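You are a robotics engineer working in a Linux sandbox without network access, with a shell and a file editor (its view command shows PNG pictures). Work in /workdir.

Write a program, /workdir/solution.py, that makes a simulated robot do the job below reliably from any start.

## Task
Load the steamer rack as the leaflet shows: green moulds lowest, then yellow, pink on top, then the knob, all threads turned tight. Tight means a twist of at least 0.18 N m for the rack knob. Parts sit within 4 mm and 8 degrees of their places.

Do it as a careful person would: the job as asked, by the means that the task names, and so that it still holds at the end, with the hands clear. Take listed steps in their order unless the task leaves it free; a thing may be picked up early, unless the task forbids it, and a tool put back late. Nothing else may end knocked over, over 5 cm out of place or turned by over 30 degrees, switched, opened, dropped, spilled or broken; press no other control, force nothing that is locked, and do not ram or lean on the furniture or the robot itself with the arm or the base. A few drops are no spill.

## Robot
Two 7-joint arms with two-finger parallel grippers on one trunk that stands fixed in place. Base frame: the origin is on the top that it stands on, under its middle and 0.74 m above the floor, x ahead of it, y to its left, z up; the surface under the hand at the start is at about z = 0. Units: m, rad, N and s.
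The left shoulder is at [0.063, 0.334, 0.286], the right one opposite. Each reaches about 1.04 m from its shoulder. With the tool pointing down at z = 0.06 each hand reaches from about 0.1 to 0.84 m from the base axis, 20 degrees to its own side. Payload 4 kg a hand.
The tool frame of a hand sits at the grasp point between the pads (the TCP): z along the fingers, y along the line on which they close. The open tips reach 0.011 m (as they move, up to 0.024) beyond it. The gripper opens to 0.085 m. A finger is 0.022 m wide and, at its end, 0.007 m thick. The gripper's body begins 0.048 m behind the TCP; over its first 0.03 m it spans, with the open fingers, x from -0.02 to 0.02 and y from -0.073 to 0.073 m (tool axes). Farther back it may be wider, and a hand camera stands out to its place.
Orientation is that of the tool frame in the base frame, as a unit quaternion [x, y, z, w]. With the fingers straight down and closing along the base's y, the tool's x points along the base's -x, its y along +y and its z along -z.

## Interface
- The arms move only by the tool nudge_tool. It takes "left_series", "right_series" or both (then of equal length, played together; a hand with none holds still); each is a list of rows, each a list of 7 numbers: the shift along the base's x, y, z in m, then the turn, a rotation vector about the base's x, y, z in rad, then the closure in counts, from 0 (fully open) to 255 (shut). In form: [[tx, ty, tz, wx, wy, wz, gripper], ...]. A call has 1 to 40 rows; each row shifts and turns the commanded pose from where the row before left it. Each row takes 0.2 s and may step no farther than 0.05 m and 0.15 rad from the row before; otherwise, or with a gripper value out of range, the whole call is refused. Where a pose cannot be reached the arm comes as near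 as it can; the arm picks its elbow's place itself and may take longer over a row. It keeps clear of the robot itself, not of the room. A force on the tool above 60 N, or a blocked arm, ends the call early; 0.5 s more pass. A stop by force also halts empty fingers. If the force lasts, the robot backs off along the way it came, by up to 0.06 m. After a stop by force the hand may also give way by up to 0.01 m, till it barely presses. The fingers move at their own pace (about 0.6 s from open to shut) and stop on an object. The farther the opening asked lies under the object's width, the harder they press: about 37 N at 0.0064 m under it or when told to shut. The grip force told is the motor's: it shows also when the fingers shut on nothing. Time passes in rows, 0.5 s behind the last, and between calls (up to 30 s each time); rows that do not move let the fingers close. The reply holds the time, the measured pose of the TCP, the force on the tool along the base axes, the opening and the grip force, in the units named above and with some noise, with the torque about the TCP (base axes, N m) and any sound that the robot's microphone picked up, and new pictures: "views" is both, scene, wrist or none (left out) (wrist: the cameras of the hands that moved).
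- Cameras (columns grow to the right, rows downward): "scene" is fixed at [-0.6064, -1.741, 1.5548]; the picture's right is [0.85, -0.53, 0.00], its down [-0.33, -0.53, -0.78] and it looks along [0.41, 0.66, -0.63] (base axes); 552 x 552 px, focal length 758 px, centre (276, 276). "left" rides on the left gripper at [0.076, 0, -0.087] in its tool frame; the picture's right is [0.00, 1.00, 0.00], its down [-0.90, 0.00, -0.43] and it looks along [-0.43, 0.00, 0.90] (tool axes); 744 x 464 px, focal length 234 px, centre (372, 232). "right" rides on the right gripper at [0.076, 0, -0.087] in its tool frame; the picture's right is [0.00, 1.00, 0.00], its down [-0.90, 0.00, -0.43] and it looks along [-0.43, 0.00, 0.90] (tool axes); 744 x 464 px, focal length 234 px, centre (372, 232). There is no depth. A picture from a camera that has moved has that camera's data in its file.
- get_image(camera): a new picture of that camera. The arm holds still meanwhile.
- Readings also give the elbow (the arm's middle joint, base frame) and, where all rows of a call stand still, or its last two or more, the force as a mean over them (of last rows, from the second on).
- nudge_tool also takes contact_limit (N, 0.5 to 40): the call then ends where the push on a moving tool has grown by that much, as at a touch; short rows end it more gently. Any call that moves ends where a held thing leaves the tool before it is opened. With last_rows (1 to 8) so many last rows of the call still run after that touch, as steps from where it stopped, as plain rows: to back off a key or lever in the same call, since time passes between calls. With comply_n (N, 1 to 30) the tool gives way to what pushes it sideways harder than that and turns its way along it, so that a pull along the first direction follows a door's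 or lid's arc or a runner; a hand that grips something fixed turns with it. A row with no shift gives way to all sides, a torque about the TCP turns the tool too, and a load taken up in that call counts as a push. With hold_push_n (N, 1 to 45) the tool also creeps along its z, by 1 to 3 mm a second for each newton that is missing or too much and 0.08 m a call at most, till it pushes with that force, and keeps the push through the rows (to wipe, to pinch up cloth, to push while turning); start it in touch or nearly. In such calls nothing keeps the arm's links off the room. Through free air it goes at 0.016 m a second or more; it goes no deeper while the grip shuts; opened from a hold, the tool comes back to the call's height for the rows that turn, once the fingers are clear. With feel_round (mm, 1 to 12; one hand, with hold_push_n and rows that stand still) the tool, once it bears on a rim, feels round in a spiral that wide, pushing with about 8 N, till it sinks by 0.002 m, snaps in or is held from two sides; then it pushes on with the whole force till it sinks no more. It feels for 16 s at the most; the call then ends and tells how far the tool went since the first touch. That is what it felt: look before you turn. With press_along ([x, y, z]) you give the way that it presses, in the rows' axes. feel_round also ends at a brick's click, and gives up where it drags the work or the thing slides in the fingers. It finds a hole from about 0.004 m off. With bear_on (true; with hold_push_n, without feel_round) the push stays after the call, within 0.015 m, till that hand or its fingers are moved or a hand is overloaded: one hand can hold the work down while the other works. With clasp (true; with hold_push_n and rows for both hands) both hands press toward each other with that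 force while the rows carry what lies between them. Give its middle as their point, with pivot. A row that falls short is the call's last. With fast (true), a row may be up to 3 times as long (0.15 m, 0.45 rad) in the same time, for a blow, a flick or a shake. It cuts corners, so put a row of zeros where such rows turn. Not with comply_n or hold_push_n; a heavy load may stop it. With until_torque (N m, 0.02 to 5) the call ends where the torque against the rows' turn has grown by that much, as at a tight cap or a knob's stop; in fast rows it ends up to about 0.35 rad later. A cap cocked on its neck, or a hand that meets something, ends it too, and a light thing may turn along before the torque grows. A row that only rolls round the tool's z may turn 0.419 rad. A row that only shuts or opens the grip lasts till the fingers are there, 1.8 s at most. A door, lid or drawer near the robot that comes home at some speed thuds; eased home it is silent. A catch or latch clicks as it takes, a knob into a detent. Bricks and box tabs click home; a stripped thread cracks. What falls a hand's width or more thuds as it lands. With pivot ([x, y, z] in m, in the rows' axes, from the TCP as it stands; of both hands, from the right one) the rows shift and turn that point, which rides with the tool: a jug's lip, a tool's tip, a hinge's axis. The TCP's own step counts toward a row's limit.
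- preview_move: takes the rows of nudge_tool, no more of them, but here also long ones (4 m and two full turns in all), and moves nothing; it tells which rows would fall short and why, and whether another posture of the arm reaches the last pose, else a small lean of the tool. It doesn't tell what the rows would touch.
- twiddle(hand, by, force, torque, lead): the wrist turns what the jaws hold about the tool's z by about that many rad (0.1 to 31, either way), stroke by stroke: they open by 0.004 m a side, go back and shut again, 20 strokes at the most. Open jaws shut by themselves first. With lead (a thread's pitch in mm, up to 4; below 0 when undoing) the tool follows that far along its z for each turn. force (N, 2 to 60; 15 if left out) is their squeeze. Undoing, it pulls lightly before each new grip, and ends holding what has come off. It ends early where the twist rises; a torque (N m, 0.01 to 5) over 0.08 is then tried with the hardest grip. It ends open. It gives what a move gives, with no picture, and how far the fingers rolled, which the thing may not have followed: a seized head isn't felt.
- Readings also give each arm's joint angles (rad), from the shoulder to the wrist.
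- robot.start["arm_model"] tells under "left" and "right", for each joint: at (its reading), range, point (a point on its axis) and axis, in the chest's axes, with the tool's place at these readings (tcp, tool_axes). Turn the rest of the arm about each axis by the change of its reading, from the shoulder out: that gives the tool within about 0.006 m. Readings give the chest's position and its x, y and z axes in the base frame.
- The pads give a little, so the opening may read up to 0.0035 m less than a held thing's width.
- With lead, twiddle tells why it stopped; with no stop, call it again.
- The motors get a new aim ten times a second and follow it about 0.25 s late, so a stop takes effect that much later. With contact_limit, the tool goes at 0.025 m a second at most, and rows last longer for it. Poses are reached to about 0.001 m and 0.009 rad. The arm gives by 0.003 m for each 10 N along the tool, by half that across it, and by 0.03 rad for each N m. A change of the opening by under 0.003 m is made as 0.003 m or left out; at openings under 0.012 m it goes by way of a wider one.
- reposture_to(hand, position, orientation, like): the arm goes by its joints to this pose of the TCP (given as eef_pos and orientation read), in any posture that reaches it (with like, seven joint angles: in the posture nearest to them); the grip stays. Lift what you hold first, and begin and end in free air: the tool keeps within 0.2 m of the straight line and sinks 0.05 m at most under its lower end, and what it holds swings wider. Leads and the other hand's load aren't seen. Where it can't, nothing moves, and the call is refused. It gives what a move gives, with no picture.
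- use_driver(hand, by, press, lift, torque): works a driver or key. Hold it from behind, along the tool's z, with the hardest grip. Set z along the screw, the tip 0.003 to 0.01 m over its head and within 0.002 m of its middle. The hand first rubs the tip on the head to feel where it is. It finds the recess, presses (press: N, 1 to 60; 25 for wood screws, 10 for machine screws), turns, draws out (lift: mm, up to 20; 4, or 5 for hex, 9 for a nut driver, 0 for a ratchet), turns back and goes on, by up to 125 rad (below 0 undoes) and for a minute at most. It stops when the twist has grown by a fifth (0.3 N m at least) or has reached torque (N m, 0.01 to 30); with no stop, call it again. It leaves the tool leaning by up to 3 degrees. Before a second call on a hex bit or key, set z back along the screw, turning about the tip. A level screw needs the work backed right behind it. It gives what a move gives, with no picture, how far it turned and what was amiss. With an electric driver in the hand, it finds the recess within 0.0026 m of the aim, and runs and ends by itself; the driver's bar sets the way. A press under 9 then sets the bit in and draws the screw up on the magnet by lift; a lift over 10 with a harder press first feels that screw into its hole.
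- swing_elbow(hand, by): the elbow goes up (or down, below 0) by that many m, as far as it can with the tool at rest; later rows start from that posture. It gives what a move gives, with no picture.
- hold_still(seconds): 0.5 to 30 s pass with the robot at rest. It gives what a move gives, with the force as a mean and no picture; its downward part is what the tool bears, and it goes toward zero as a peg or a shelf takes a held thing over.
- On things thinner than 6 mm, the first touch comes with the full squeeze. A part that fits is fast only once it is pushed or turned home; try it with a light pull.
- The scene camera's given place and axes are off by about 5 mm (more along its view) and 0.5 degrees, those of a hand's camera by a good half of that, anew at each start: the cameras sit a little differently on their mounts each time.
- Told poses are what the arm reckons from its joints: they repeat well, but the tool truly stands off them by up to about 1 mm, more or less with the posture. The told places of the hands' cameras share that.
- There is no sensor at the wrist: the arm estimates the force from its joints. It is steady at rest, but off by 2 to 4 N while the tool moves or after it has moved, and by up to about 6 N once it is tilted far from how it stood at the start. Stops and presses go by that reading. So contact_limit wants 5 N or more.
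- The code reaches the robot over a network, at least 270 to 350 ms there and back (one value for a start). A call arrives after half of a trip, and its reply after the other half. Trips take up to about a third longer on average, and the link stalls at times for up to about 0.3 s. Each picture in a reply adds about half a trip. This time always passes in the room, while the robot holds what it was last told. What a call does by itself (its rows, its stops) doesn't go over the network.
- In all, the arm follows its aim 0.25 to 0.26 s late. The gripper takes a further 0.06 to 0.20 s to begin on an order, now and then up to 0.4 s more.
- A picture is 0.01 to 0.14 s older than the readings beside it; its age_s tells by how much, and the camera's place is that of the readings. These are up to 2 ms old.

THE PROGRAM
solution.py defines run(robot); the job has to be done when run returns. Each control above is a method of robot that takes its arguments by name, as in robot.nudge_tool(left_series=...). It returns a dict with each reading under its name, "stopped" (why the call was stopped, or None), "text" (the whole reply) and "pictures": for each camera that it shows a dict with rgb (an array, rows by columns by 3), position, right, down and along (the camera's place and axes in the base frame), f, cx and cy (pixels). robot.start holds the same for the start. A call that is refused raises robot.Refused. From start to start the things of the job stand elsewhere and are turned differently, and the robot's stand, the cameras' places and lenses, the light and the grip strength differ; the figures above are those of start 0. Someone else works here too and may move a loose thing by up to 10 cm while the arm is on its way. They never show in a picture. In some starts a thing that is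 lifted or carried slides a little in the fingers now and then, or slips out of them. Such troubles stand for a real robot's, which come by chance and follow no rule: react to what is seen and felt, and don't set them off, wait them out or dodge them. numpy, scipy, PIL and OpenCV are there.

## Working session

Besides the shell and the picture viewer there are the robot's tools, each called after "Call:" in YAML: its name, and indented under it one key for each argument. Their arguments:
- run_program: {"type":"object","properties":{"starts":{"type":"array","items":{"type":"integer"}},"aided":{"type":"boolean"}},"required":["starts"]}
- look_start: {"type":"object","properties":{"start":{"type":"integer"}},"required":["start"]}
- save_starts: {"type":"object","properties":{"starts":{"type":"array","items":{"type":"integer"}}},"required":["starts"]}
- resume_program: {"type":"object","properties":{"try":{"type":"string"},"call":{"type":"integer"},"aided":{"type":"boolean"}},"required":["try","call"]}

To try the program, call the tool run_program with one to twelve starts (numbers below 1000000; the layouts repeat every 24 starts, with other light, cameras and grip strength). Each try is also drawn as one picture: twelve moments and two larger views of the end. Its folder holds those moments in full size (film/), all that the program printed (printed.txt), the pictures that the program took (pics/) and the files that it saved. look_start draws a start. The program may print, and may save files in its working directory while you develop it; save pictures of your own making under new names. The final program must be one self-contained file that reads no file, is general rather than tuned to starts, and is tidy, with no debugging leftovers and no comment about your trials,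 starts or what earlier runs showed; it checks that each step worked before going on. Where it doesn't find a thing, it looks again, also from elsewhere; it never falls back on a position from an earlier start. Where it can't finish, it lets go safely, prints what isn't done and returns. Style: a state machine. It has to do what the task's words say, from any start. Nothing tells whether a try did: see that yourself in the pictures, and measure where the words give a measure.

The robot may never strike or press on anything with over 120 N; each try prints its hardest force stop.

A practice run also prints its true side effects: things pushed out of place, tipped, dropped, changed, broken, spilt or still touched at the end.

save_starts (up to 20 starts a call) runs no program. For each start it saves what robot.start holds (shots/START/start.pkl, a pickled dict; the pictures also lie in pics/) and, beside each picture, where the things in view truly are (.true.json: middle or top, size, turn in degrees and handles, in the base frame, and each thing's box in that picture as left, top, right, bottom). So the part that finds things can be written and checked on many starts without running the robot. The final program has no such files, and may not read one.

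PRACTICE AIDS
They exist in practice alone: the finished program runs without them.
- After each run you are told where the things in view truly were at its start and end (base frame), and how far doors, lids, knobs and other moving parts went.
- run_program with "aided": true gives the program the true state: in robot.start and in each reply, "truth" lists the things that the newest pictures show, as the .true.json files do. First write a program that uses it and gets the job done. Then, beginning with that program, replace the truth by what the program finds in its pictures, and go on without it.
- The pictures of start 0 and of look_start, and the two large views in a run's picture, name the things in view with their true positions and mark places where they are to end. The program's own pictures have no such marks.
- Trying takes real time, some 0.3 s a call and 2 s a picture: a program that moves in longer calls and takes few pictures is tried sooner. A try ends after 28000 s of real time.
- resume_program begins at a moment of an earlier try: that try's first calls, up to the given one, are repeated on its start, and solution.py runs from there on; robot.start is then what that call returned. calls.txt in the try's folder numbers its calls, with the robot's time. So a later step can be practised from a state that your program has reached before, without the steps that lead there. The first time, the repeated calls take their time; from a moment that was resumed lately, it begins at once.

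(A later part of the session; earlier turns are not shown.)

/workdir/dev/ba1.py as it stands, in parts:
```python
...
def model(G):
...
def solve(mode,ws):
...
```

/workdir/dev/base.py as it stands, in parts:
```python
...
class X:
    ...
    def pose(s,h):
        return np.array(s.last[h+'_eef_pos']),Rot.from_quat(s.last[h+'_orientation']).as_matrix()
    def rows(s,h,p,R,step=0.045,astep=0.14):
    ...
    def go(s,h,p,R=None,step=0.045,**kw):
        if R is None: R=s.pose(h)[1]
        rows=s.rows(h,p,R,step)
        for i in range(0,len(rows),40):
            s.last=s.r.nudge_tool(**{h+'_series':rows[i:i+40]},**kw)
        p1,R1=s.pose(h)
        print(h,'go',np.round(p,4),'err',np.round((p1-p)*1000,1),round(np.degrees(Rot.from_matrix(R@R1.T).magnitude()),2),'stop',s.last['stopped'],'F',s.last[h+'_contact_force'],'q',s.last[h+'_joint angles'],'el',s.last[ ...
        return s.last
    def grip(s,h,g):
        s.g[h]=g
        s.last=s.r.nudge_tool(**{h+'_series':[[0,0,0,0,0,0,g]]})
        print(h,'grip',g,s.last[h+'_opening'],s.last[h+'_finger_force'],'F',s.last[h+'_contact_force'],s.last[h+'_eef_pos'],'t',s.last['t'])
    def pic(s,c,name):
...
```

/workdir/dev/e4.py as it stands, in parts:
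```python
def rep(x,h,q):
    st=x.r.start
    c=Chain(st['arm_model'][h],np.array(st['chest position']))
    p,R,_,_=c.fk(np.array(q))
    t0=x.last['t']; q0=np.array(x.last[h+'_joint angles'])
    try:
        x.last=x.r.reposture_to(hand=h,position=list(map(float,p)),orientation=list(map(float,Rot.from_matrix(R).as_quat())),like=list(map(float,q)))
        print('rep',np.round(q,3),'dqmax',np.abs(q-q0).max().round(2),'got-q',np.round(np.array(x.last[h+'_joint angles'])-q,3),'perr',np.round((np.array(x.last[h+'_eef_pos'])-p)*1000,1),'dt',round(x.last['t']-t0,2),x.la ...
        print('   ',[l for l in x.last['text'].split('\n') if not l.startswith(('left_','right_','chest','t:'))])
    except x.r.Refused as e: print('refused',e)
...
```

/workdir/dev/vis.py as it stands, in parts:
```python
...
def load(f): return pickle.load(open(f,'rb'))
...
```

```bash
mkdir -p /workdir/src; cd /workdir; cat > src/a_head.py <<'E'
"""Loads the steamer rack as its leaflet shows.

Order of work: plate, three green moulds, spacer, plate, three yellow moulds, spacer, plate,
three pink moulds, knob.  Every part is round, so it is found and measured by fitting circles
to the hand cameras' pictures.  Every move is first played through on a model of arms and room.
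Lengths are in m and angles in rad, in the base frame unless a comment says otherwise.
"""
import math
from dataclasses import dataclass, field

import cv2
import numpy as np
from scipy.optimize import least_squares
from scipy.spatial.transform import Rotation

TAU = 2 * math.pi
UP = np.array([0.0, 0.0, 1.0])

# ---------------------------------------------------------------------------------- the parts

MOULD_COLOURS = ("green", "yellow", "pink")          # from the lowest tier to the top one
RADIUS = {"mould": 0.026, "plate": 0.075, "spacer": 0.0108, "knob": 0.019, "foot": 0.07}
HEIGHT = {"mould": 0.034, "plate": 0.020, "spacer": 0.026, "knob": 0.040, "foot": 0.162}
TRAY_FLOOR = 0.004
SHEET = 0.003                                        # thickness of a plate
HUB_RADIUS, BORE_RADIUS, ROD_RADIUS = 0.012, 0.00575, 0.005
HOLE_RADIUS, HOLE_OFFSET = 0.023, 0.046
VENT_RADIUS = 0.0027
VENTS = ((0.034, 0.0), (0.048, 0.0), (0.062, 0.0), (0.066, 0.2443), (0.066, -0.2443))
COLLAR_TOP = 0.036                                   # the lowest plate rests here
TIER = HEIGHT["plate"] + HEIGHT["spacer"]
MOULD_SEAT = 0.020                                   # a seated mould's rim above its plate's underside
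ROD_TOP = HEIGHT["foot"]


class Trouble(Exception):
    """A step did not work out; the state machine decides what to do about it."""


@dataclass(eq=False)
class Part:
    kind: str
    xy: np.ndarray
    base: float = 0.0                                # height of its underside
    yaw: float = 0.0                                 # plates: the way from the hub to a hole
    colour: str = ""

    @property
    def top(self):
        return self.base + HEIGHT[self.kind]

    @property
    def name(self):
        return f"{self.colour} {self.kind}".strip()


# ------------------------------------------------------------------------------ small geometry

def wrap(angle, period=TAU):
    return (angle + period / 2) % period - period / 2


def heading(angle):
    return np.stack([np.cos(angle), np.sin(angle)], -1)


def bearing(vector):
    return np.arctan2(vector[..., 1], vector[..., 0])


def length(vector):
    return np.linalg.norm(vector, axis=-1)


def turn(axis, angle):
    """Rotation matrices about the x (0), y (1) or z (2) axis."""
    angle = np.asarray(angle, float)
    i, j = (axis + 1) % 3, (axis + 2) % 3
    matrix = np.zeros(angle.shape + (3, 3))
    matrix[..., axis, axis] = 1
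    matrix[..., i, i] = matrix[..., j, j] = np.cos(angle)
    matrix[..., j, i] = np.sin(angle)
    matrix[..., i, j] = -np.sin(angle)
    return matrix


def transposed(matrix):
    return np.swapaxes(matrix, -1, -2)


def tool_axes(pose):
    """A pose is (x, y, z, azimuth, tilt).  The fingers close level and across the azimuth; the
    wrist leans by the tilt towards the azimuth, and the camera is on the side away from it."""
    return turn(2, pose[..., 3]) @ turn(1, pose[..., 4]) @ np.diag([-1.0, 1.0, -1.0])


def resample(corners, step, swing, ease=False):
    """Poses along a polyline of poses, at most about `step` and `swing` apart."""
    corners = np.asarray(corners, float)
    delta = np.diff(corners, axis=0)
    cost = np.maximum(length(delta[:, :3]) / step, length(delta[:, 3:]) / swing) + 1e-9
    reach = np.r_[0, np.cumsum(cost)]
    share = np.linspace(0, 1, math.ceil(reach[-1] * (1.5 if ease else 1)) + 1)
    if ease:
        share = share * share * (3 - 2 * share)
    return np.stack([np.interp(share * reach[-1], reach, column) for column in corners.T], -1)


def raised(pose, by):
    return pose + np.array([0, 0, by, 0, 0])


E
cat > src/b_kin.py <<'E'
# ---------------------------------------------------------------------------------- kinematics

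class Kinematics:
    """One arm's chain.  All methods take whole arrays of postures or poses."""

    def __init__(self, model, chest):
        self.at = np.array(model["at"])
        self.points = np.array(model["point"]) + chest
        self.axes = np.array(model["axis"]) / length(np.array(model["axis"]))[:, None]
        self.tcp = np.array(model["tcp"]) + chest
        self.tool = np.array(model["tool_axes"]).T
        self.low, self.high = np.array(model["range"]).T
        self.cross = np.array([np.cross(np.eye(3), axis) for axis in self.axes])
        joints, axes, tcp, self.upright_tool = self.forward(np.zeros(7))
        self.sense = np.sign(axes.sum(1))
        self.shoulder = np.r_[joints[0, :2], joints[1, 2]]
        self.upper, self.fore, self.reach = np.diff(np.r_[joints[[1, 3, 5], 2], tcp[2]])

    def forward(self, q):
        """Joint points, joint axes, TCP and tool axes."""
        angle = (q - self.at)[..., None, None]
        turns = np.eye(3) + np.sin(angle) * self.cross + (1 - np.cos(angle)) * (self.cross @ self.cross)
        frame = np.broadcast_to(np.eye(3), q.shape[:-1] + (3, 3))
        point = np.broadcast_to(self.points[0], q.shape[:-1] + (3,))
        joints, axes = [], []
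        for i, link in enumerate(np.diff(np.vstack([self.points, self.tcp]), axis=0)):
            joints.append(point)
            axes.append(frame @ self.axes[i])
            frame = frame @ turns[..., i, :, :]
            point = point + frame @ link
        return np.stack(joints, -2), np.stack(axes, -2), point, frame @ self.tool

    def step(self, q, position, axes):
        """The least joint change towards a tool pose, as the arm itself makes it, and the miss."""
        joints, hinges, tcp, tool = self.forward(q)
        twist = 0.5 * np.cross(transposed(tool), transposed(axes)).sum(-2)
        miss = np.concatenate([position - tcp, twist], -1)
        jacobian = np.concatenate([np.cross(hinges, tcp[..., None, :] - joints), hinges], -1)
        weights = np.linalg.solve(transposed(jacobian) @ jacobian + 1e-5 * np.eye(6), miss[..., None])
        return q + (jacobian @ weights)[..., 0], length(miss)

    def postures(self, poses):
        """For each pose, the postures over a range of elbow places; NaN where there is none."""
        position, axes = poses[:, None, :3], tool_axes(poses)[:, None]
        span = position - self.reach * axes[..., 2] - self.shoulder
        far = length(span)[..., None]
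        along = (self.upper ** 2 - self.fore ** 2 + far ** 2) / (2 * far)
        side = np.cross(span, UP)
        side /= length(side)[..., None] + 1e-9
        swivel = np.radians(np.arange(-96, 97, 12))[:, None]
        ring = np.cos(swivel) * np.cross(side, span / far) + np.sin(swivel) * side
        elbow = span / far * along + np.sqrt(np.maximum(self.upper ** 2 - along ** 2, 0)) * ring
        q1, q2 = bearing(elbow), np.arccos(np.clip(elbow[..., 2] / length(elbow), -1, 1))
        frame = turn(2, q1) @ turn(1, q2)
        fore = (transposed(frame) @ (span - elbow)[..., None])[..., 0]
        q3, q4 = bearing(fore), np.arccos(np.clip(fore[..., 2] / length(fore), -1, 1))
        rest = transposed(frame @ turn(2, q3) @ turn(1, q4)) @ axes @ self.upright_tool.T
        q5, q6 = bearing(rest[..., 2]), np.arccos(np.clip(rest[..., 2, 2], -1, 1))
        q7 = np.arctan2(rest[..., 2, 1], -rest[..., 2, 0])
        q = np.concatenate([np.stack([q1, q2, q3, q4, q5, q6, q7], -1),
                            np.stack([q1, q2, q3, q4, q5 + math.pi, -q6, q7 + math.pi], -1)], 1)
        q = wrap(q * self.sense)
        for _ in range(3):
            q, miss = self.step(q, position, axes)
        return np.where((miss < 0.002)[..., None], q, np.nan)

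    def follow(self, q, poses):
        """The postures that rows along these poses lead through; NaN once the arm falls short."""
        track = []
        for position, axes in zip(poses[:, :3], tool_axes(poses)):
            moved, miss = self.step(self.step(q, position, axes)[0], position, axes)
            q = np.where(((miss < 0.02) & (np.abs(moved - q).max(-1) < 0.45))[..., None], moved, np.nan)
            track.append(q)
        return np.array(track)

    def slack(self, q):
        """Angle left to the nearest joint limit; the elbow may go closer to being folded."""
        return np.minimum(q - self.low, self.high + 0.1 * (np.arange(7) == 3) - q).min(-1)

    def links(self, q):
        """Balls (x, y, z, radius) that cover upper arm and forearm, and the tool's pose."""
        joints, _, tcp, tool = self.forward(q)
        shoulder, elbow, wrist = (joints[..., i, None, :] for i in (1, 3, 5))
        centres = np.concatenate([shoulder + np.array([[0.4], [0.6], [0.8], [1]]) * (elbow - shoulder),
                                  elbow + np.array([[0.25], [0.5], [0.75], [1]]) * (wrist - elbow)], -2)
        radii = np.broadcast_to([0.05, 0.05, 0.055, 0.065, 0.052, 0.048, 0.048, 0.055], centres.shape[:-1])
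        return np.concatenate([centres, radii[..., None]], -1), tcp, tool


# ------------------------------------------------------------------------- the hand's own shape

CAMERA = np.array([0.076, 0.0, -0.087])              # tool frame
FULLY_OPEN = 0.085
PAD_HALF_WIDTH = 0.011
WRIST_BALLS = np.array([(0, 0, -0.25, 0.047), (0, 0, -0.2, 0.047), (0, 0, -0.145, 0.043),
                        (0.055, 0.025, -0.17, 0.025), (0.055, -0.025, -0.17, 0.025),
                        (0.077, 0, -0.1, 0.022), (-0.04, 0, -0.105, 0.024)])


def finger_reach(opening):
    """How far the finger tips stand beyond the TCP: they swing out as they close."""
    return math.sqrt(0.057 ** 2 - (opening / 2 - 0.005) ** 2) - 0.0321


def finger_balls(opening):
    """Balls (x, y, z, radius) in the tool frame that cover the fingers and the palm."""
    pad, tip = opening / 2, finger_reach(opening)
    balls = [(x, pad + 0.004, tip - z, 0.004) for x in (-0.0075, 0, 0.0075)
             for z in (0.0035, 0.011, 0.019, 0.027, 0.035)]
    balls += [(0, pad + 0.008, tip - z, 0.007) for z in (0.011, 0.021, 0.031)]
    for x in (-0.011, 0, 0.011):
        balls += [(x, pad + y, tip - 0.044, 0.009) for y in (0.009, 0.022)]
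        balls += [(x, y, z, 0.008) for y, z in np.linspace((pad + 0.008, tip - 0.053), (0.014, -0.08), 4)]
    for x in (-0.005, 0.005):
        balls += [(x, y, z, 0.01) for y, z in np.linspace((pad + 0.028, tip - 0.052), (0.062, -0.072), 3)]
    balls += [(0, 0.008, -0.06, 0.013), (0, 0.024, -0.076, 0.014), (0, 0.042, -0.084, 0.013)]
    balls = np.array(balls)
    return np.vstack([balls, balls * (1, -1, 1, 1)])


def carried(balls, position, axes):
    """Tool-frame balls in the base frame, for any number of tool poses."""
    centres = position[..., None, :] + balls[:, :3] @ transposed(axes)
    return np.concatenate([centres, np.broadcast_to(balls[:, 3:], centres.shape[:-1] + (1,))], -1)


# ------------------------------------------------------------------------------------ the room

def post_gap(balls, posts):
    """Each ball's distance from the nearest upright cylinder (x, y, radius, bottom, top)."""
    gap = np.full(balls.shape[:-1], np.inf)
    for x, y, radius, bottom, top in posts:
        out = np.hypot(balls[..., 0] - x, balls[..., 1] - y) - radius
        over = np.maximum(balls[..., 2] - top, bottom - balls[..., 2])
        gap = np.minimum(gap, np.hypot(np.maximum(out, 0), np.maximum(over, 0))
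                         + np.minimum(np.maximum(out, over), 0))
    return gap - balls[..., 3]


def ball_gap(balls, others):
    apart = length(balls[..., :, None, :3] - others[..., None, :, :3]) - others[..., None, :, 3]
    return apart.min(-1) - balls[..., 3]


class Room:
    """The shelf overhead, the two walls, the leaflet and the robot's camera mast.

    Until the trays have been seen, walls and leaflet are taken to be as near as they can be."""
    SHELF_FRONT, SHELF_UNDERSIDE = 0.255, 0.675
    MAST = ((0.04, 0, 0.025, 0, 1.2), (0, 0, 0.06, 0, 0.15), (0.06, 0, 0.045, 0.13, 0.19),
            (-0.05, 0, 0.05, 0.13, 0.2))
    CLUTTER = 0.06                                   # nothing loose on the table is higher

    def __init__(self):
        self.back_wall, self.side_wall = 0.64, 0.41
        self.leaflet_front, self.leaflet_side = 0.39, -0.08

    def fit_round(self, parts):
        """The plates' tray stands in the corner of the walls, the leaflet behind the moulds."""
        plates = np.mean([part.xy for part in parts if part.kind == "plate"], axis=0)
        self.back_wall = max(self.back_wall, plates[0] + 0.37)
        self.side_wall = max([self.side_wall, plates[1] + 0.31] + [part.xy[1] + 0.055 for part in parts])
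        far_row = sorted(part.xy[0] for part in parts if part.kind == "mould")[-3:]
        self.leaflet_front = max(self.leaflet_front, min(far_row, default=0) + 0.055)
        self.leaflet_side = min(self.leaflet_side, plates[1] - 0.37)

    def gap(self, balls):
        x, y, z, radius = np.moveaxis(balls, -1, 0)
        before, below = self.SHELF_FRONT - x, self.SHELF_UNDERSIDE - z
        shelf = np.where((before > 0) & (below > 0), np.hypot(before, below), np.maximum(before, below))
        leaflet = np.maximum.reduce([0.89 * (self.leaflet_front + 0.5 * z - x), z - 0.27, y - self.leaflet_side])
        nearest = np.minimum.reduce([shelf, leaflet, self.back_wall - x, self.side_wall - y])
        return np.minimum(nearest - radius, post_gap(balls, self.MAST))


E
cat > src/c_arm.py <<'E'
# ------------------------------------------------------------------------------- moving an arm

ARM_MARGIN = 0.012                                   # least distance of a link from anything
JOINT_MARGIN = 0.22                                  # least angle left to a joint limit


class Arm:
    """One arm: its readings, its clearance in the room, and its moves."""

    def __init__(self, robot, side, readings, room):
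        self.robot, self.side, self.readings, self.room = robot, side, readings, room
        self.kin = Kinematics(robot.start["arm_model"][side], np.array(robot.start["chest position"]))
        self.column = (*self.kin.shoulder[:2], 0.05, 0, 0.34)
        self.other = None
        self.aim = self.position, self.axes          # the commanded pose
        self.closure = 0
        self.mount = np.zeros(6)                     # the camera's true place on its mount
        self.random = np.random.default_rng(0)

    @property
    def q(self):
        return np.array(self.readings[self.side + "_joint angles"])

    @property
    def position(self):
        return np.array(self.readings[self.side + "_eef_pos"])

    @property
    def axes(self):
        return Rotation.from_quat(self.readings[self.side + "_orientation"]).as_matrix()

    @property
    def opening(self):
        return self.readings[self.side + "_opening"]

    @property
    def force(self):
        return np.array(self.readings[self.side + "_contact_force"])

    @property
    def pose(self):
        """The commanded pose as (x, y, z, azimuth, tilt)."""
        position, axes = self.aim
        azimuth = bearing(axes[:, 1]) - math.pi / 2
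        return np.r_[position, azimuth, math.atan2(-axes[:2, 2] @ heading(azimuth), -axes[2, 2])]

    # -- clearance

    def outline(self):
        """A few balls that cover the whole arm as it stands now."""
        links, tcp, tool = self.kin.links(self.q)
        hand = np.vstack([WRIST_BALLS, (0, 0.035, -0.06, 0.045), (0, -0.035, -0.06, 0.045), (0, 0, -0.01, 0.055)])
        return np.vstack([links, carried(hand, tcp, tool)])

    def surroundings_gap(self, balls, posts):
        return np.minimum.reduce([self.room.gap(balls), ball_gap(balls, self.other.outline()),
                                  post_gap(balls, [self.column, self.other.column, *posts])])

    def link_gaps(self, q, posts):
        """The clearance of each ball of arm and wrist, from the room and from the arm itself."""
        links, tcp, tool = self.kin.links(q)
        wrist = carried(WRIST_BALLS, tcp, tool)
        gaps = self.surroundings_gap(np.concatenate([links, wrist], -2), [p for p in posts if p[4] > 0.1])
        gaps[..., :8] = np.minimum(gaps[..., :8], links[..., 2] - links[..., 3] - Room.CLUTTER)
        gaps[..., 8:] = np.minimum(gaps[..., 8:], ball_gap(wrist, links[..., :3, :]))
        return gaps

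    def ease(self, q, posts):
        """How freely the arm stands: below 0 a margin is broken, 1 and more is ample."""
        valid = np.isfinite(q).all(-1)
        q = np.nan_to_num(q)
        ease = np.minimum((self.link_gaps(q, posts).min(-1) - ARM_MARGIN) / 0.03,
                          (self.kin.slack(q) - JOINT_MARGIN) / 0.3)
        return np.where(valid, ease, -np.inf)

    def hand_gap(self, poses, opening, posts, load=()):
        """The clearance of the fingers, and of what they hold, at each pose."""
        balls = np.vstack([finger_balls(opening), WRIST_BALLS[-2:], *load])
        return self.surroundings_gap(carried(balls, poses[..., :3], tool_axes(poses)), posts).min(-1)

    def travel_gaps(self, q, posts):
        """Clearances beyond the margins, for the empty hand on its way above the table."""
        _, _, tcp, tool = self.kin.forward(q)
        fingers = carried(finger_balls(self.opening)[::3], tcp, tool)
        hand = np.minimum(self.surroundings_gap(fingers, [p for p in posts if p[4] > Room.CLUTTER]),
                          fingers[..., 2] - fingers[..., 3] - Room.CLUTTER + ARM_MARGIN)
        return np.concatenate([self.link_gaps(q, posts), hand], -1) - ARM_MARGIN

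    # -- moves by the joints

    def travel(self, goal, posts):
        """Takes the empty hand to a posture, round everything in the way."""
        for q in self.joint_route(goal, posts):
            self.reposture(q)

    def joint_route(self, goal, posts):
        way_out, way_in = self.way_clear(self.q, posts), self.way_clear(goal, posts)
        route = way_out[:-1] + self.connect(way_out[-1], way_in[-1], posts) + way_in[-2::-1]
        stops, i = [], 0
        while i < len(route) - 1:
            j = next(j for j in range(len(route) - 1, i, -1)
                     if j == i + 1 or self.passable(route[i], route[j], posts))
            stops += self.split(route[i], route[j])
            i = j
        return stops

    def passable(self, a, b, posts):
        """Whether the straight way between two postures is nowhere tighter than allowed."""
        gaps = self.travel_gaps(np.linspace(a, b, int(np.abs(b - a).max() / 0.04) + 3), posts)
        return (gaps >= np.linspace(np.minimum(gaps[0], 0), np.minimum(gaps[-1], 0), len(gaps)) - 0.003).all()

    def way_clear(self, q, posts):
        """Small steps from a posture that is too near something to one that is not."""
        steps, gaps = [q], self.travel_gaps(q, posts)
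        for _ in range(60):
            if gaps.min() >= 0:
                break
            trials = np.clip(steps[-1] + self.random.normal(0, 0.03, (96, 7)), self.kin.low + 0.1, self.kin.high - 0.1)
            found = self.travel_gaps(trials, posts)
            short = np.minimum(found - 0.003, 0).sum(-1)
            short[(found < np.minimum(gaps, 0) - 0.001).any(-1)] = -np.inf
            if np.isfinite(short.max()):
                steps.append(trials[short.argmax()])
                gaps = found[short.argmax()]
        return steps

    def connect(self, start, goal, posts):
        """A free polyline between two postures: straight, over one detour, or by two random trees."""
        if self.passable(start, goal, posts):
            return [start, goal]
        low, high = self.kin.low + 0.2, self.kin.high - 0.15
        detours = np.clip((start + goal) / 2 + self.random.normal(0, 1, (400, 7))
                          * self.random.uniform(0.1, 0.7, (400, 1)), low, high)
        detours = detours[self.travel_gaps(detours, posts).min(-1) > 0.01]
        for via in detours[np.argsort(length(detours - start) + length(detours - goal))][:40]:
            if self.passable(start, via, posts) and self.passable(via, goal, posts):
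                return [start, via, goal]
        trees = [[[start]], [[goal]]]
        for i in range(1500):
            target = self.random.uniform(low, high) if i % 3 == 0 else np.clip(
                start + self.random.random() * (goal - start) + self.random.normal(0, 0.6, 7), low, high)
            branch = min(trees[i % 2], key=lambda b: length(b[-1] - target))
            new = branch[-1] + (target - branch[-1]) * min(1, 0.7 / length(target - branch[-1]))
            if self.travel_gaps(new, posts).min() < 0 or not self.passable(branch[-1], new, posts):
                continue
            trees[i % 2].append(branch + [new])
            mate = min(trees[1 - i % 2], key=lambda b: length(b[-1] - new))
            if self.passable(new, mate[-1], posts):
                route = branch + [new] + mate[::-1]
                return route[::-1] if i % 2 else route
        raise Trouble(f"no free way for the {self.side} arm")

    def split(self, a, b):
        """Cuts a joint move into pieces along which the tool goes nearly straight."""
        tcp = self.kin.forward(np.linspace(a, b, 9))[2]
        if (length(tcp - np.linspace(tcp[0], tcp[-1], 9)).max() < 0.1
                and tcp[:, 2].min() > min(tcp[0, 2], tcp[-1, 2]) - 0.025 and np.abs(b - a).max() < 2.8):
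            return [b]
        return self.split(a, (a + b) / 2) + self.split((a + b) / 2, b)

    def reposture(self, q):
        _, _, tcp, tool = self.kin.forward(q)
        tool = Rotation.from_matrix(tool)
        self.call(self.robot.reposture_to, hand=self.side, position=tcp.tolist(),
                  orientation=tool.as_quat().tolist(), like=q.tolist())
        self.aim = tcp, tool.as_matrix()
        if self.readings["stopped"] or np.abs(self.q - q).max() > 0.35:
            self.aim = self.position, self.axes
            raise Trouble(f"the {self.side} arm did not get to its posture: {self.readings['stopped']}")

    # -- moves by the tool

    def call(self, control, **arguments):
        try:
            self.readings.update(control(**arguments))
        except self.robot.Refused as refusal:
            raise Trouble(f"the {self.side} arm refused a move: {refusal}") from refusal

    def rows(self, poses):
        positions = np.vstack([self.aim[0], poses[:, :3]])
        axes = np.concatenate([self.aim[1][None], tool_axes(poses)])
        turns = Rotation.from_matrix(axes[1:] @ transposed(axes[:-1])).as_rotvec()
        return [[*map(float, row), self.closure] for row in np.hstack([np.diff(positions, axis=0), turns])]

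    def glide(self, *corners, step=0.03, ease=True, **options):
        """Moves the tool through these poses; gives the reason if it was stopped on the way."""
        corners = np.vstack([self.pose, *corners])
        corners[:, 3] = np.unwrap(corners[:, 3])
        poses = resample(corners, step, 0.13, ease)[1:]
        for piece in np.array_split(poses, math.ceil(len(poses) / 40)):
            self.call(self.robot.nudge_tool, **{self.side + "_series": self.rows(piece)}, **options)
            self.aim = piece[-1, :3], tool_axes(piece[-1])
            if self.readings["stopped"]:
                self.aim = self.position, self.axes
                return self.readings["stopped"]
        return None

    def move(self, *corners, **options):
        """A glide through free air, which has to arrive."""
        stopped = self.glide(*corners, **options)
        if stopped or length(self.position - self.aim[0]) > 0.006:
            self.aim = self.position, self.axes
            raise Trouble(f"the {self.side} hand did not arrive: {stopped or 'it fell short'}")

    def set_opening(self, opening):
        self.closure = int(np.clip(round(255 * (1 - opening / FULLY_OPEN)), 0, 255))
        self.call(self.robot.nudge_tool, **{self.side + "_series": [[0.0] * 6 + [self.closure]]})


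E
python3 - <<'E'
import pickle,numpy as np,time
exec(open('src/a_head.py').read()+open('src/b_kin.py').read()+open('src/c_arm.py').read())
np.set_printoptions(precision=3,suppress=True,linewidth=200)
class R: pass
for s in range(24):
    r=R(); r.start=pickle.load(open(f'shots/{s}/start.pkl','rb')); rd=dict(r.start); room=Room()
    L,Rr=Arm(r,'left',rd,room),Arm(r,'right',rd,room); L.other=Rr;Rr.other=L
    o=[]
    for a,P in ((L,[0.33,0.15,0.24,0,0]),(Rr,[0.3,-0.42,0.24,0,0])):
        t=time.time();Q=a.kin.postures(np.array([P],float))[0];e=a.ease(Q,[])
        c=np.where(e>0,np.abs(Q-a.q).max(1)-np.minimum(e,1),np.inf);g=Q[c.argmin()]
        rt=a.joint_route(g,[]);o.append((a.travel_gaps(a.q,[]).min().round(3).item(),int((e>0).sum()),len(rt),round(time.time()-t,2),g))
    print(s,*o[0],'|',*o[1])
E
```

```text
0 -0.022 4 2 0.11 [ 1.446  0.158  0.993  1.986 -0.15   1.073  2.755] | 0.03 20 2 0.24 [ 0.826  0.846  2.155  2.157 -0.675  1.548 -1.595]
1 -0.011 4 2 0.07 [ 1.446  0.158  0.993  1.987 -0.15   1.073  2.755] | -0.015 20 2 0.13 [-1.448  0.877 -2.011  2.107  0.77   1.525  2.34 ]
2 -0.022 4 2 0.04 [ 1.759  0.438  1.605  1.991  2.671 -1.207  0.029] | 0.001 20 1 0.01 [-1.448  0.877 -2.01   2.107  0.77   1.525  2.34 ]
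3 -0.002 4 3 0.1 [ 1.443  0.158  0.99   1.986 -0.151  1.073  2.755] | -0.044 20 6 0.53 [ 0.826  0.846  2.154  2.157 -0.675  1.547 -1.595]
4 -0.025 4 3 0.07 [ 0.585  0.12   0.002  1.962 -0.     1.059  2.558] | -0.036 16 4 0.11 [ 1.146  0.433  1.993  2.158 -0.422  1.202 -2.098]
5 -0.055 4 3 0.09 [ 0.586  0.12   0.002  1.963 -0.     1.059  2.558] | -0.029 20 3 0.09 [-1.632  0.596 -1.847  2.106 -2.542 -1.276 -0.465]
6 0.017 4 7 2.55 [ 1.76   0.438  1.605  1.992  2.671 -1.206  0.029] | 0.002 20 1 0.01 [-1.448  0.877 -2.01   2.108  0.77   1.525  2.34 ]
7 -0.05 4 3 0.08 [ 0.585  0.12   0.002  1.963 -0.     1.059  2.559] | -0.026 20 1 0.03 [-1.447  0.877 -2.01   2.107  0.77   1.525  2.34 ]
8 -0.042 4 3 0.29 [ 0.585  0.12   0.002  1.963 -0.     1.058  2.558] | -0.026 20 1 0.03 [-1.448  0.877 -2.011  2.108  0.77   1.525  2.34 ]
9 -0.029 4 2 0.04 [ 0.585  0.12   0.002  1.963 -0.     1.059  2.558] | -0.044 18 4 0.1 [ 1.461  0.193  2.064  2.158 -0.192  1.084 -2.439]
10 -0.016 4 2 0.11 [ 1.445  0.158  0.992  1.987 -0.151  1.072  2.755] | -0.022 20 5 0.74 [-1.541  0.739 -1.925  2.106  0.697  1.394  2.502]
11 -0.032 4 2 0.08 [ 1.447  0.158  0.994  1.987 -0.151  1.073  2.756] | -0.033 20 5 0.57 [ 0.827  0.846  2.155  2.158 -0.675  1.547 -1.595]
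12 -0.026 4 4 0.5 [ 0.585  0.12   0.002  1.962 -0.     1.059  2.558] | -0.049 20 2 0.07 [-1.447  0.877 -2.01   2.107  0.771  1.525  2.34 ]
13 -0.047 4 3 0.06 [ 0.585  0.12   0.002  1.963 -0.     1.058  2.558] | -0.047 20 1 0.03 [-1.448  0.877 -2.01   2.107  0.77   1.525  2.34 ]
14 -0.027 4 4 0.2 [ 0.585  0.12   0.002  1.963 -0.     1.058  2.558] | -0.042 20 1 0.02 [-1.447  0.877 -2.01   2.107  0.77   1.525  2.34 ]
15 -0.03 4 2 0.04 [ 0.586  0.121  0.002  1.963 -0.     1.058  2.558] | -0.032 16 2 0.08 [ 1.146  0.433  1.993  2.159 -0.423  1.202 -2.097]
16 0.002 4 2 0.04 [ 1.446  0.158  0.993  1.987 -0.15   1.073  2.755] | -0.059 20 1 0.03 [ 0.827  0.846  2.154  2.158 -0.675  1.547 -1.596]
17 -0.024 4 3 0.07 [ 0.585  0.12   0.002  1.964 -0.     1.058  2.558] | -0.002 20 3 0.46 [ 0.826  0.846  2.153  2.157  2.466 -1.548  1.545]
18 -0.044 4 3 0.16 [ 0.585  0.12   0.002  1.963 -0.     1.059  2.559] | -0.012 20 1 0.01 [-1.447  0.876 -2.011  2.107  0.77   1.525  2.34 ]
19 -0.032 4 4 0.54 [ 0.585  0.12   0.002  1.962 -0.     1.059  2.558] | -0.048 20 1 0.04 [-1.447  0.877 -2.01   2.107  0.77   1.525  2.34 ]
20 -0.048 4 3 0.19 [ 0.585  0.12   0.002  1.963 -0.     1.059  2.559] | -0.03 20 1 0.03 [-1.54   0.74  -1.925  2.106  0.697  1.394  2.501]
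21 -0.017 4 2 0.07 [ 1.443  0.159  0.99   1.987 -0.151  1.072  2.756] | -0.029 20 3 0.14 [-1.63   0.596 -1.846  2.106 -2.541 -1.276 -0.466]
22 -0.046 4 3 0.64 [ 0.585  0.12   0.002  1.962 -0.     1.059  2.558] | -0.049 20 2 0.05 [-1.541  0.739 -1.925  2.106  0.697  1.394  2.502]
23 -0.028 4 4 0.27 [ 0.585  0.12   0.002  1.962 -0.     1.059  2.558] | -0.04 20 1 0.02 [-1.448  0.877 -2.01   2.107  0.77   1.525  2.341]
```

```bash
cd /workdir; ls . src dev runs; cat src/a_head.py src/b_kin.py
```

```text
.:
dev
pics
runs
shots
solution.py
src
start0
summ.py
summ2.py

dev:
ba1.py
base.py
e1.py
e2.py
e3.py
e4.py
kin0.py
mont.py
vis.py

runs:
003_start7
004_start7
005_start7
006_start1
007_start7

src:
a_head.py
b_kin.py
c_arm.py
"""Loads the steamer rack as its leaflet shows.

Order of work: plate, three green moulds, spacer, plate, three yellow moulds, spacer, plate,
three pink moulds, knob.  Every part is round, so it is found and measured by fitting circles
to the hand cameras' pictures.  Every move is first played through on a model of arms and room.
Lengths are in m and angles in rad, in the base frame unless a comment says otherwise.
"""
import math
from dataclasses import dataclass, field

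import cv2
import numpy as np
from scipy.optimize import least_squares
from scipy.spatial.transform import Rotation

TAU = 2 * math.pi
UP = np.array([0.0, 0.0, 1.0])

# ---------------------------------------------------------------------------------- the parts

MOULD_COLOURS = ("green", "yellow", "pink")          # from the lowest tier to the top one
RADIUS = {"mould": 0.026, "plate": 0.075, "spacer": 0.0108, "knob": 0.019, "foot": 0.07}
HEIGHT = {"mould": 0.034, "plate": 0.020, "spacer": 0.026, "knob": 0.040, "foot": 0.162}
TRAY_FLOOR = 0.004
SHEET = 0.003                                        # thickness of a plate
HUB_RADIUS, BORE_RADIUS, ROD_RADIUS = 0.012, 0.00575, 0.005
HOLE_RADIUS, HOLE_OFFSET = 0.023, 0.046
VENT_RADIUS = 0.0027
VENTS = ((0.034, 0.0), (0.048, 0.0), (0.062, 0.0), (0.066, 0.2443), (0.066, -0.2443))
COLLAR_TOP = 0.036                                   # the lowest plate rests here
TIER = HEIGHT["plate"] + HEIGHT["spacer"]
MOULD_SEAT = 0.020                                   # a seated mould's rim above its plate's underside
ROD_TOP = HEIGHT["foot"]


class Trouble(Exception):
    """A step did not work out; the state machine decides what to do about it."""


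@dataclass(eq=False)
class Part:
    kind: str
    xy: np.ndarray
    base: float = 0.0                                # height of its underside
    yaw: float = 0.0                                 # plates: the way from the hub to a hole
    colour: str = ""

    @property
    def top(self):
        return self.base + HEIGHT[self.kind]

    @property
    def name(self):
        return f"{self.colour} {self.kind}".strip()


# ------------------------------------------------------------------------------ small geometry

def wrap(angle, period=TAU):
    return (angle + period / 2) % period - period / 2


def heading(angle):
    return np.stack([np.cos(angle), np.sin(angle)], -1)


def bearing(vector):
    return np.arctan2(vector[..., 1], vector[..., 0])


def length(vector):
    return np.linalg.norm(vector, axis=-1)


def turn(axis, angle):
    """Rotation matrices about the x (0), y (1) or z (2) axis."""
    angle = np.asarray(angle, float)
    i, j = (axis + 1) % 3, (axis + 2) % 3
    matrix = np.zeros(angle.shape + (3, 3))
    matrix[..., axis, axis] = 1
    matrix[..., i, i] = matrix[..., j, j] = np.cos(angle)
    matrix[..., j, i] = np.sin(angle)
    matrix[..., i, j] = -np.sin(angle)
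    return matrix


def transposed(matrix):
    return np.swapaxes(matrix, -1, -2)


def tool_axes(pose):
    """A pose is (x, y, z, azimuth, tilt).  The fingers close level and across the azimuth; the
    wrist leans by the tilt towards the azimuth, and the camera is on the side away from it."""
    return turn(2, pose[..., 3]) @ turn(1, pose[..., 4]) @ np.diag([-1.0, 1.0, -1.0])


def resample(corners, step, swing, ease=False):
    """Poses along a polyline of poses, at most about `step` and `swing` apart."""
    corners = np.asarray(corners, float)
    delta = np.diff(corners, axis=0)
    cost = np.maximum(length(delta[:, :3]) / step, length(delta[:, 3:]) / swing) + 1e-9
    reach = np.r_[0, np.cumsum(cost)]
    share = np.linspace(0, 1, math.ceil(reach[-1] * (1.5 if ease else 1)) + 1)
    if ease:
        share = share * share * (3 - 2 * share)
    return np.stack([np.interp(share * reach[-1], reach, column) for column in corners.T], -1)


def raised(pose, by):
    return pose + np.array([0, 0, by, 0, 0])


# ---------------------------------------------------------------------------------- kinematics

class Kinematics:
    """One arm's chain.  All methods take whole arrays of postures or poses."""

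    def __init__(self, model, chest):
        self.at = np.array(model["at"])
        self.points = np.array(model["point"]) + chest
        self.axes = np.array(model["axis"]) / length(np.array(model["axis"]))[:, None]
        self.tcp = np.array(model["tcp"]) + chest
        self.tool = np.array(model["tool_axes"]).T
        self.low, self.high = np.array(model["range"]).T
        self.cross = np.array([np.cross(np.eye(3), axis) for axis in self.axes])
        joints, axes, tcp, self.upright_tool = self.forward(np.zeros(7))
        self.sense = np.sign(axes.sum(1))
        self.shoulder = np.r_[joints[0, :2], joints[1, 2]]
        self.upper, self.fore, self.reach = np.diff(np.r_[joints[[1, 3, 5], 2], tcp[2]])

    def forward(self, q):
        """Joint points, joint axes, TCP and tool axes."""
        angle = (q - self.at)[..., None, None]
        turns = np.eye(3) + np.sin(angle) * self.cross + (1 - np.cos(angle)) * (self.cross @ self.cross)
        frame = np.broadcast_to(np.eye(3), q.shape[:-1] + (3, 3))
        point = np.broadcast_to(self.points[0], q.shape[:-1] + (3,))
        joints, axes = [], []
        for i, link in enumerate(np.diff(np.vstack([self.points, self.tcp]), axis=0)):
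            joints.append(point)
            axes.append(frame @ self.axes[i])
            frame = frame @ turns[..., i, :, :]
            point = point + frame @ link
        return np.stack(joints, -2), np.stack(axes, -2), point, frame @ self.tool

    def step(self, q, position, axes):
        """The least joint change towards a tool pose, as the arm itself makes it, and the miss."""
        joints, hinges, tcp, tool = self.forward(q)
        twist = 0.5 * np.cross(transposed(tool), transposed(axes)).sum(-2)
        miss = np.concatenate([position - tcp, twist], -1)
        jacobian = np.concatenate([np.cross(hinges, tcp[..., None, :] - joints), hinges], -1)
        weights = np.linalg.solve(transposed(jacobian) @ jacobian + 1e-5 * np.eye(6), miss[..., None])
        return q + (jacobian @ weights)[..., 0], length(miss)

    def postures(self, poses):
        """For each pose, the postures over a range of elbow places; NaN where there is none."""
        position, axes = poses[:, None, :3], tool_axes(poses)[:, None]
        span = position - self.reach * axes[..., 2] - self.shoulder
        far = length(span)[..., None]
        along = (self.upper ** 2 - self.fore ** 2 + far ** 2) / (2 * far)
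        side = np.cross(span, UP)
        side /= length(side)[..., None] + 1e-9
        swivel = np.radians(np.arange(-96, 97, 12))[:, None]
        ring = np.cos(swivel) * np.cross(side, span / far) + np.sin(swivel) * side
        elbow = span / far * along + np.sqrt(np.maximum(self.upper ** 2 - along ** 2, 0)) * ring
        q1, q2 = bearing(elbow), np.arccos(np.clip(elbow[..., 2] / length(elbow), -1, 1))
        frame = turn(2, q1) @ turn(1, q2)
        fore = (transposed(frame) @ (span - elbow)[..., None])[..., 0]
        q3, q4 = bearing(fore), np.arccos(np.clip(fore[..., 2] / length(fore), -1, 1))
        rest = transposed(frame @ turn(2, q3) @ turn(1, q4)) @ axes @ self.upright_tool.T
        q5, q6 = bearing(rest[..., 2]), np.arccos(np.clip(rest[..., 2, 2], -1, 1))
        q7 = np.arctan2(rest[..., 2, 1], -rest[..., 2, 0])
        q = np.concatenate([np.stack([q1, q2, q3, q4, q5, q6, q7], -1),
                            np.stack([q1, q2, q3, q4, q5 + math.pi, -q6, q7 + math.pi], -1)], 1)
        q = wrap(q * self.sense)
        for _ in range(3):
            q, miss = self.step(q, position, axes)
        return np.where((miss < 0.002)[..., None], q, np.nan)

    def follow(self, q, poses):
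        """The postures that rows along these poses lead through; NaN once the arm falls short."""
        track = []
        for position, axes in zip(poses[:, :3], tool_axes(poses)):
            moved, miss = self.step(self.step(q, position, axes)[0], position, axes)
            q = np.where(((miss < 0.02) & (np.abs(moved - q).max(-1) < 0.45))[..., None], moved, np.nan)
            track.append(q)
        return np.array(track)

    def slack(self, q):
        """Angle left to the nearest joint limit; the elbow may go closer to being folded."""
        return np.minimum(q - self.low, self.high + 0.1 * (np.arange(7) == 3) - q).min(-1)

    def links(self, q):
        """Balls (x, y, z, radius) that cover upper arm and forearm, and the tool's pose."""
        joints, _, tcp, tool = self.forward(q)
        shoulder, elbow, wrist = (joints[..., i, None, :] for i in (1, 3, 5))
        centres = np.concatenate([shoulder + np.array([[0.4], [0.6], [0.8], [1]]) * (elbow - shoulder),
                                  elbow + np.array([[0.25], [0.5], [0.75], [1]]) * (wrist - elbow)], -2)
        radii = np.broadcast_to([0.05, 0.05, 0.055, 0.065, 0.052, 0.048, 0.048, 0.055], centres.shape[:-1])
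        return np.concatenate([centres, radii[..., None]], -1), tcp, tool


# ------------------------------------------------------------------------- the hand's own shape

CAMERA = np.array([0.076, 0.0, -0.087])              # tool frame
FULLY_OPEN = 0.085
PAD_HALF_WIDTH = 0.011
WRIST_BALLS = np.array([(0, 0, -0.25, 0.047), (0, 0, -0.2, 0.047), (0, 0, -0.145, 0.043),
                        (0.055, 0.025, -0.17, 0.025), (0.055, -0.025, -0.17, 0.025),
                        (0.077, 0, -0.1, 0.022), (-0.04, 0, -0.105, 0.024)])


def finger_reach(opening):
    """How far the finger tips stand beyond the TCP: they swing out as they close."""
    return math.sqrt(0.057 ** 2 - (opening / 2 - 0.005) ** 2) - 0.0321


def finger_balls(opening):
    """Balls (x, y, z, radius) in the tool frame that cover the fingers and the palm."""
    pad, tip = opening / 2, finger_reach(opening)
    balls = [(x, pad + 0.004, tip - z, 0.004) for x in (-0.0075, 0, 0.0075)
             for z in (0.0035, 0.011, 0.019, 0.027, 0.035)]
    balls += [(0, pad + 0.008, tip - z, 0.007) for z in (0.011, 0.021, 0.031)]
    for x in (-0.011, 0, 0.011):
        balls += [(x, pad + y, tip - 0.044, 0.009) for y in (0.009, 0.022)]
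        balls += [(x, y, z, 0.008) for y, z in np.linspace((pad + 0.008, tip - 0.053), (0.014, -0.08), 4)]
    for x in (-0.005, 0.005):
        balls += [(x, y, z, 0.01) for y, z in np.linspace((pad + 0.028, tip - 0.052), (0.062, -0.072), 3)]
    balls += [(0, 0.008, -0.06, 0.013), (0, 0.024, -0.076, 0.014), (0, 0.042, -0.084, 0.013)]
    balls = np.array(balls)
    return np.vstack([balls, balls * (1, -1, 1, 1)])


def carried(balls, position, axes):
    """Tool-frame balls in the base frame, for any number of tool poses."""
    centres = position[..., None, :] + balls[:, :3] @ transposed(axes)
    return np.concatenate([centres, np.broadcast_to(balls[:, 3:], centres.shape[:-1] + (1,))], -1)


# ------------------------------------------------------------------------------------ the room

def post_gap(balls, posts):
    """Each ball's distance from the nearest upright cylinder (x, y, radius, bottom, top)."""
    gap = np.full(balls.shape[:-1], np.inf)
    for x, y, radius, bottom, top in posts:
        out = np.hypot(balls[..., 0] - x, balls[..., 1] - y) - radius
        over = np.maximum(balls[..., 2] - top, bottom - balls[..., 2])
        gap = np.minimum(gap, np.hypot(np.maximum(out, 0), np.maximum(over, 0))
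                         + np.minimum(np.maximum(out, over), 0))
    return gap - balls[..., 3]


def ball_gap(balls, others):
    apart = length(balls[..., :, None, :3] - others[..., None, :, :3]) - others[..., None, :, 3]
    return apart.min(-1) - balls[..., 3]


class Room:
    """The shelf overhead, the two walls, the leaflet and the robot's camera mast.

    Until the trays have been seen, walls and leaflet are taken to be as near as they can be."""
    SHELF_FRONT, SHELF_UNDERSIDE = 0.255, 0.675
    MAST = ((0.04, 0, 0.025, 0, 1.2), (0, 0, 0.06, 0, 0.15), (0.06, 0, 0.045, 0.13, 0.19),
            (-0.05, 0, 0.05, 0.13, 0.2))
    CLUTTER = 0.06                                   # nothing loose on the table is higher

    def __init__(self):
        self.back_wall, self.side_wall = 0.64, 0.41
        self.leaflet_front, self.leaflet_side = 0.39, -0.08

    def fit_round(self, parts):
        """The plates' tray stands in the corner of the walls, the leaflet behind the moulds."""
        plates = np.mean([part.xy for part in parts if part.kind == "plate"], axis=0)
        self.back_wall = max(self.back_wall, plates[0] + 0.37)
        self.side_wall = max([self.side_wall, plates[1] + 0.31] + [part.xy[1] + 0.055 for part in parts])
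        far_row = sorted(part.xy[0] for part in parts if part.kind == "mould")[-3:]
        self.leaflet_front = max(self.leaflet_front, min(far_row, default=0) + 0.055)
        self.leaflet_side = min(self.leaflet_side, plates[1] - 0.37)

    def gap(self, balls):
        x, y, z, radius = np.moveaxis(balls, -1, 0)
        before, below = self.SHELF_FRONT - x, self.SHELF_UNDERSIDE - z
        shelf = np.where((before > 0) & (below > 0), np.hypot(before, below), np.maximum(before, below))
        leaflet = np.maximum.reduce([0.89 * (self.leaflet_front + 0.5 * z - x), z - 0.27, y - self.leaflet_side])
        nearest = np.minimum.reduce([shelf, leaflet, self.back_wall - x, self.side_wall - y])
        return np.minimum(nearest - radius, post_gap(balls, self.MAST))
```

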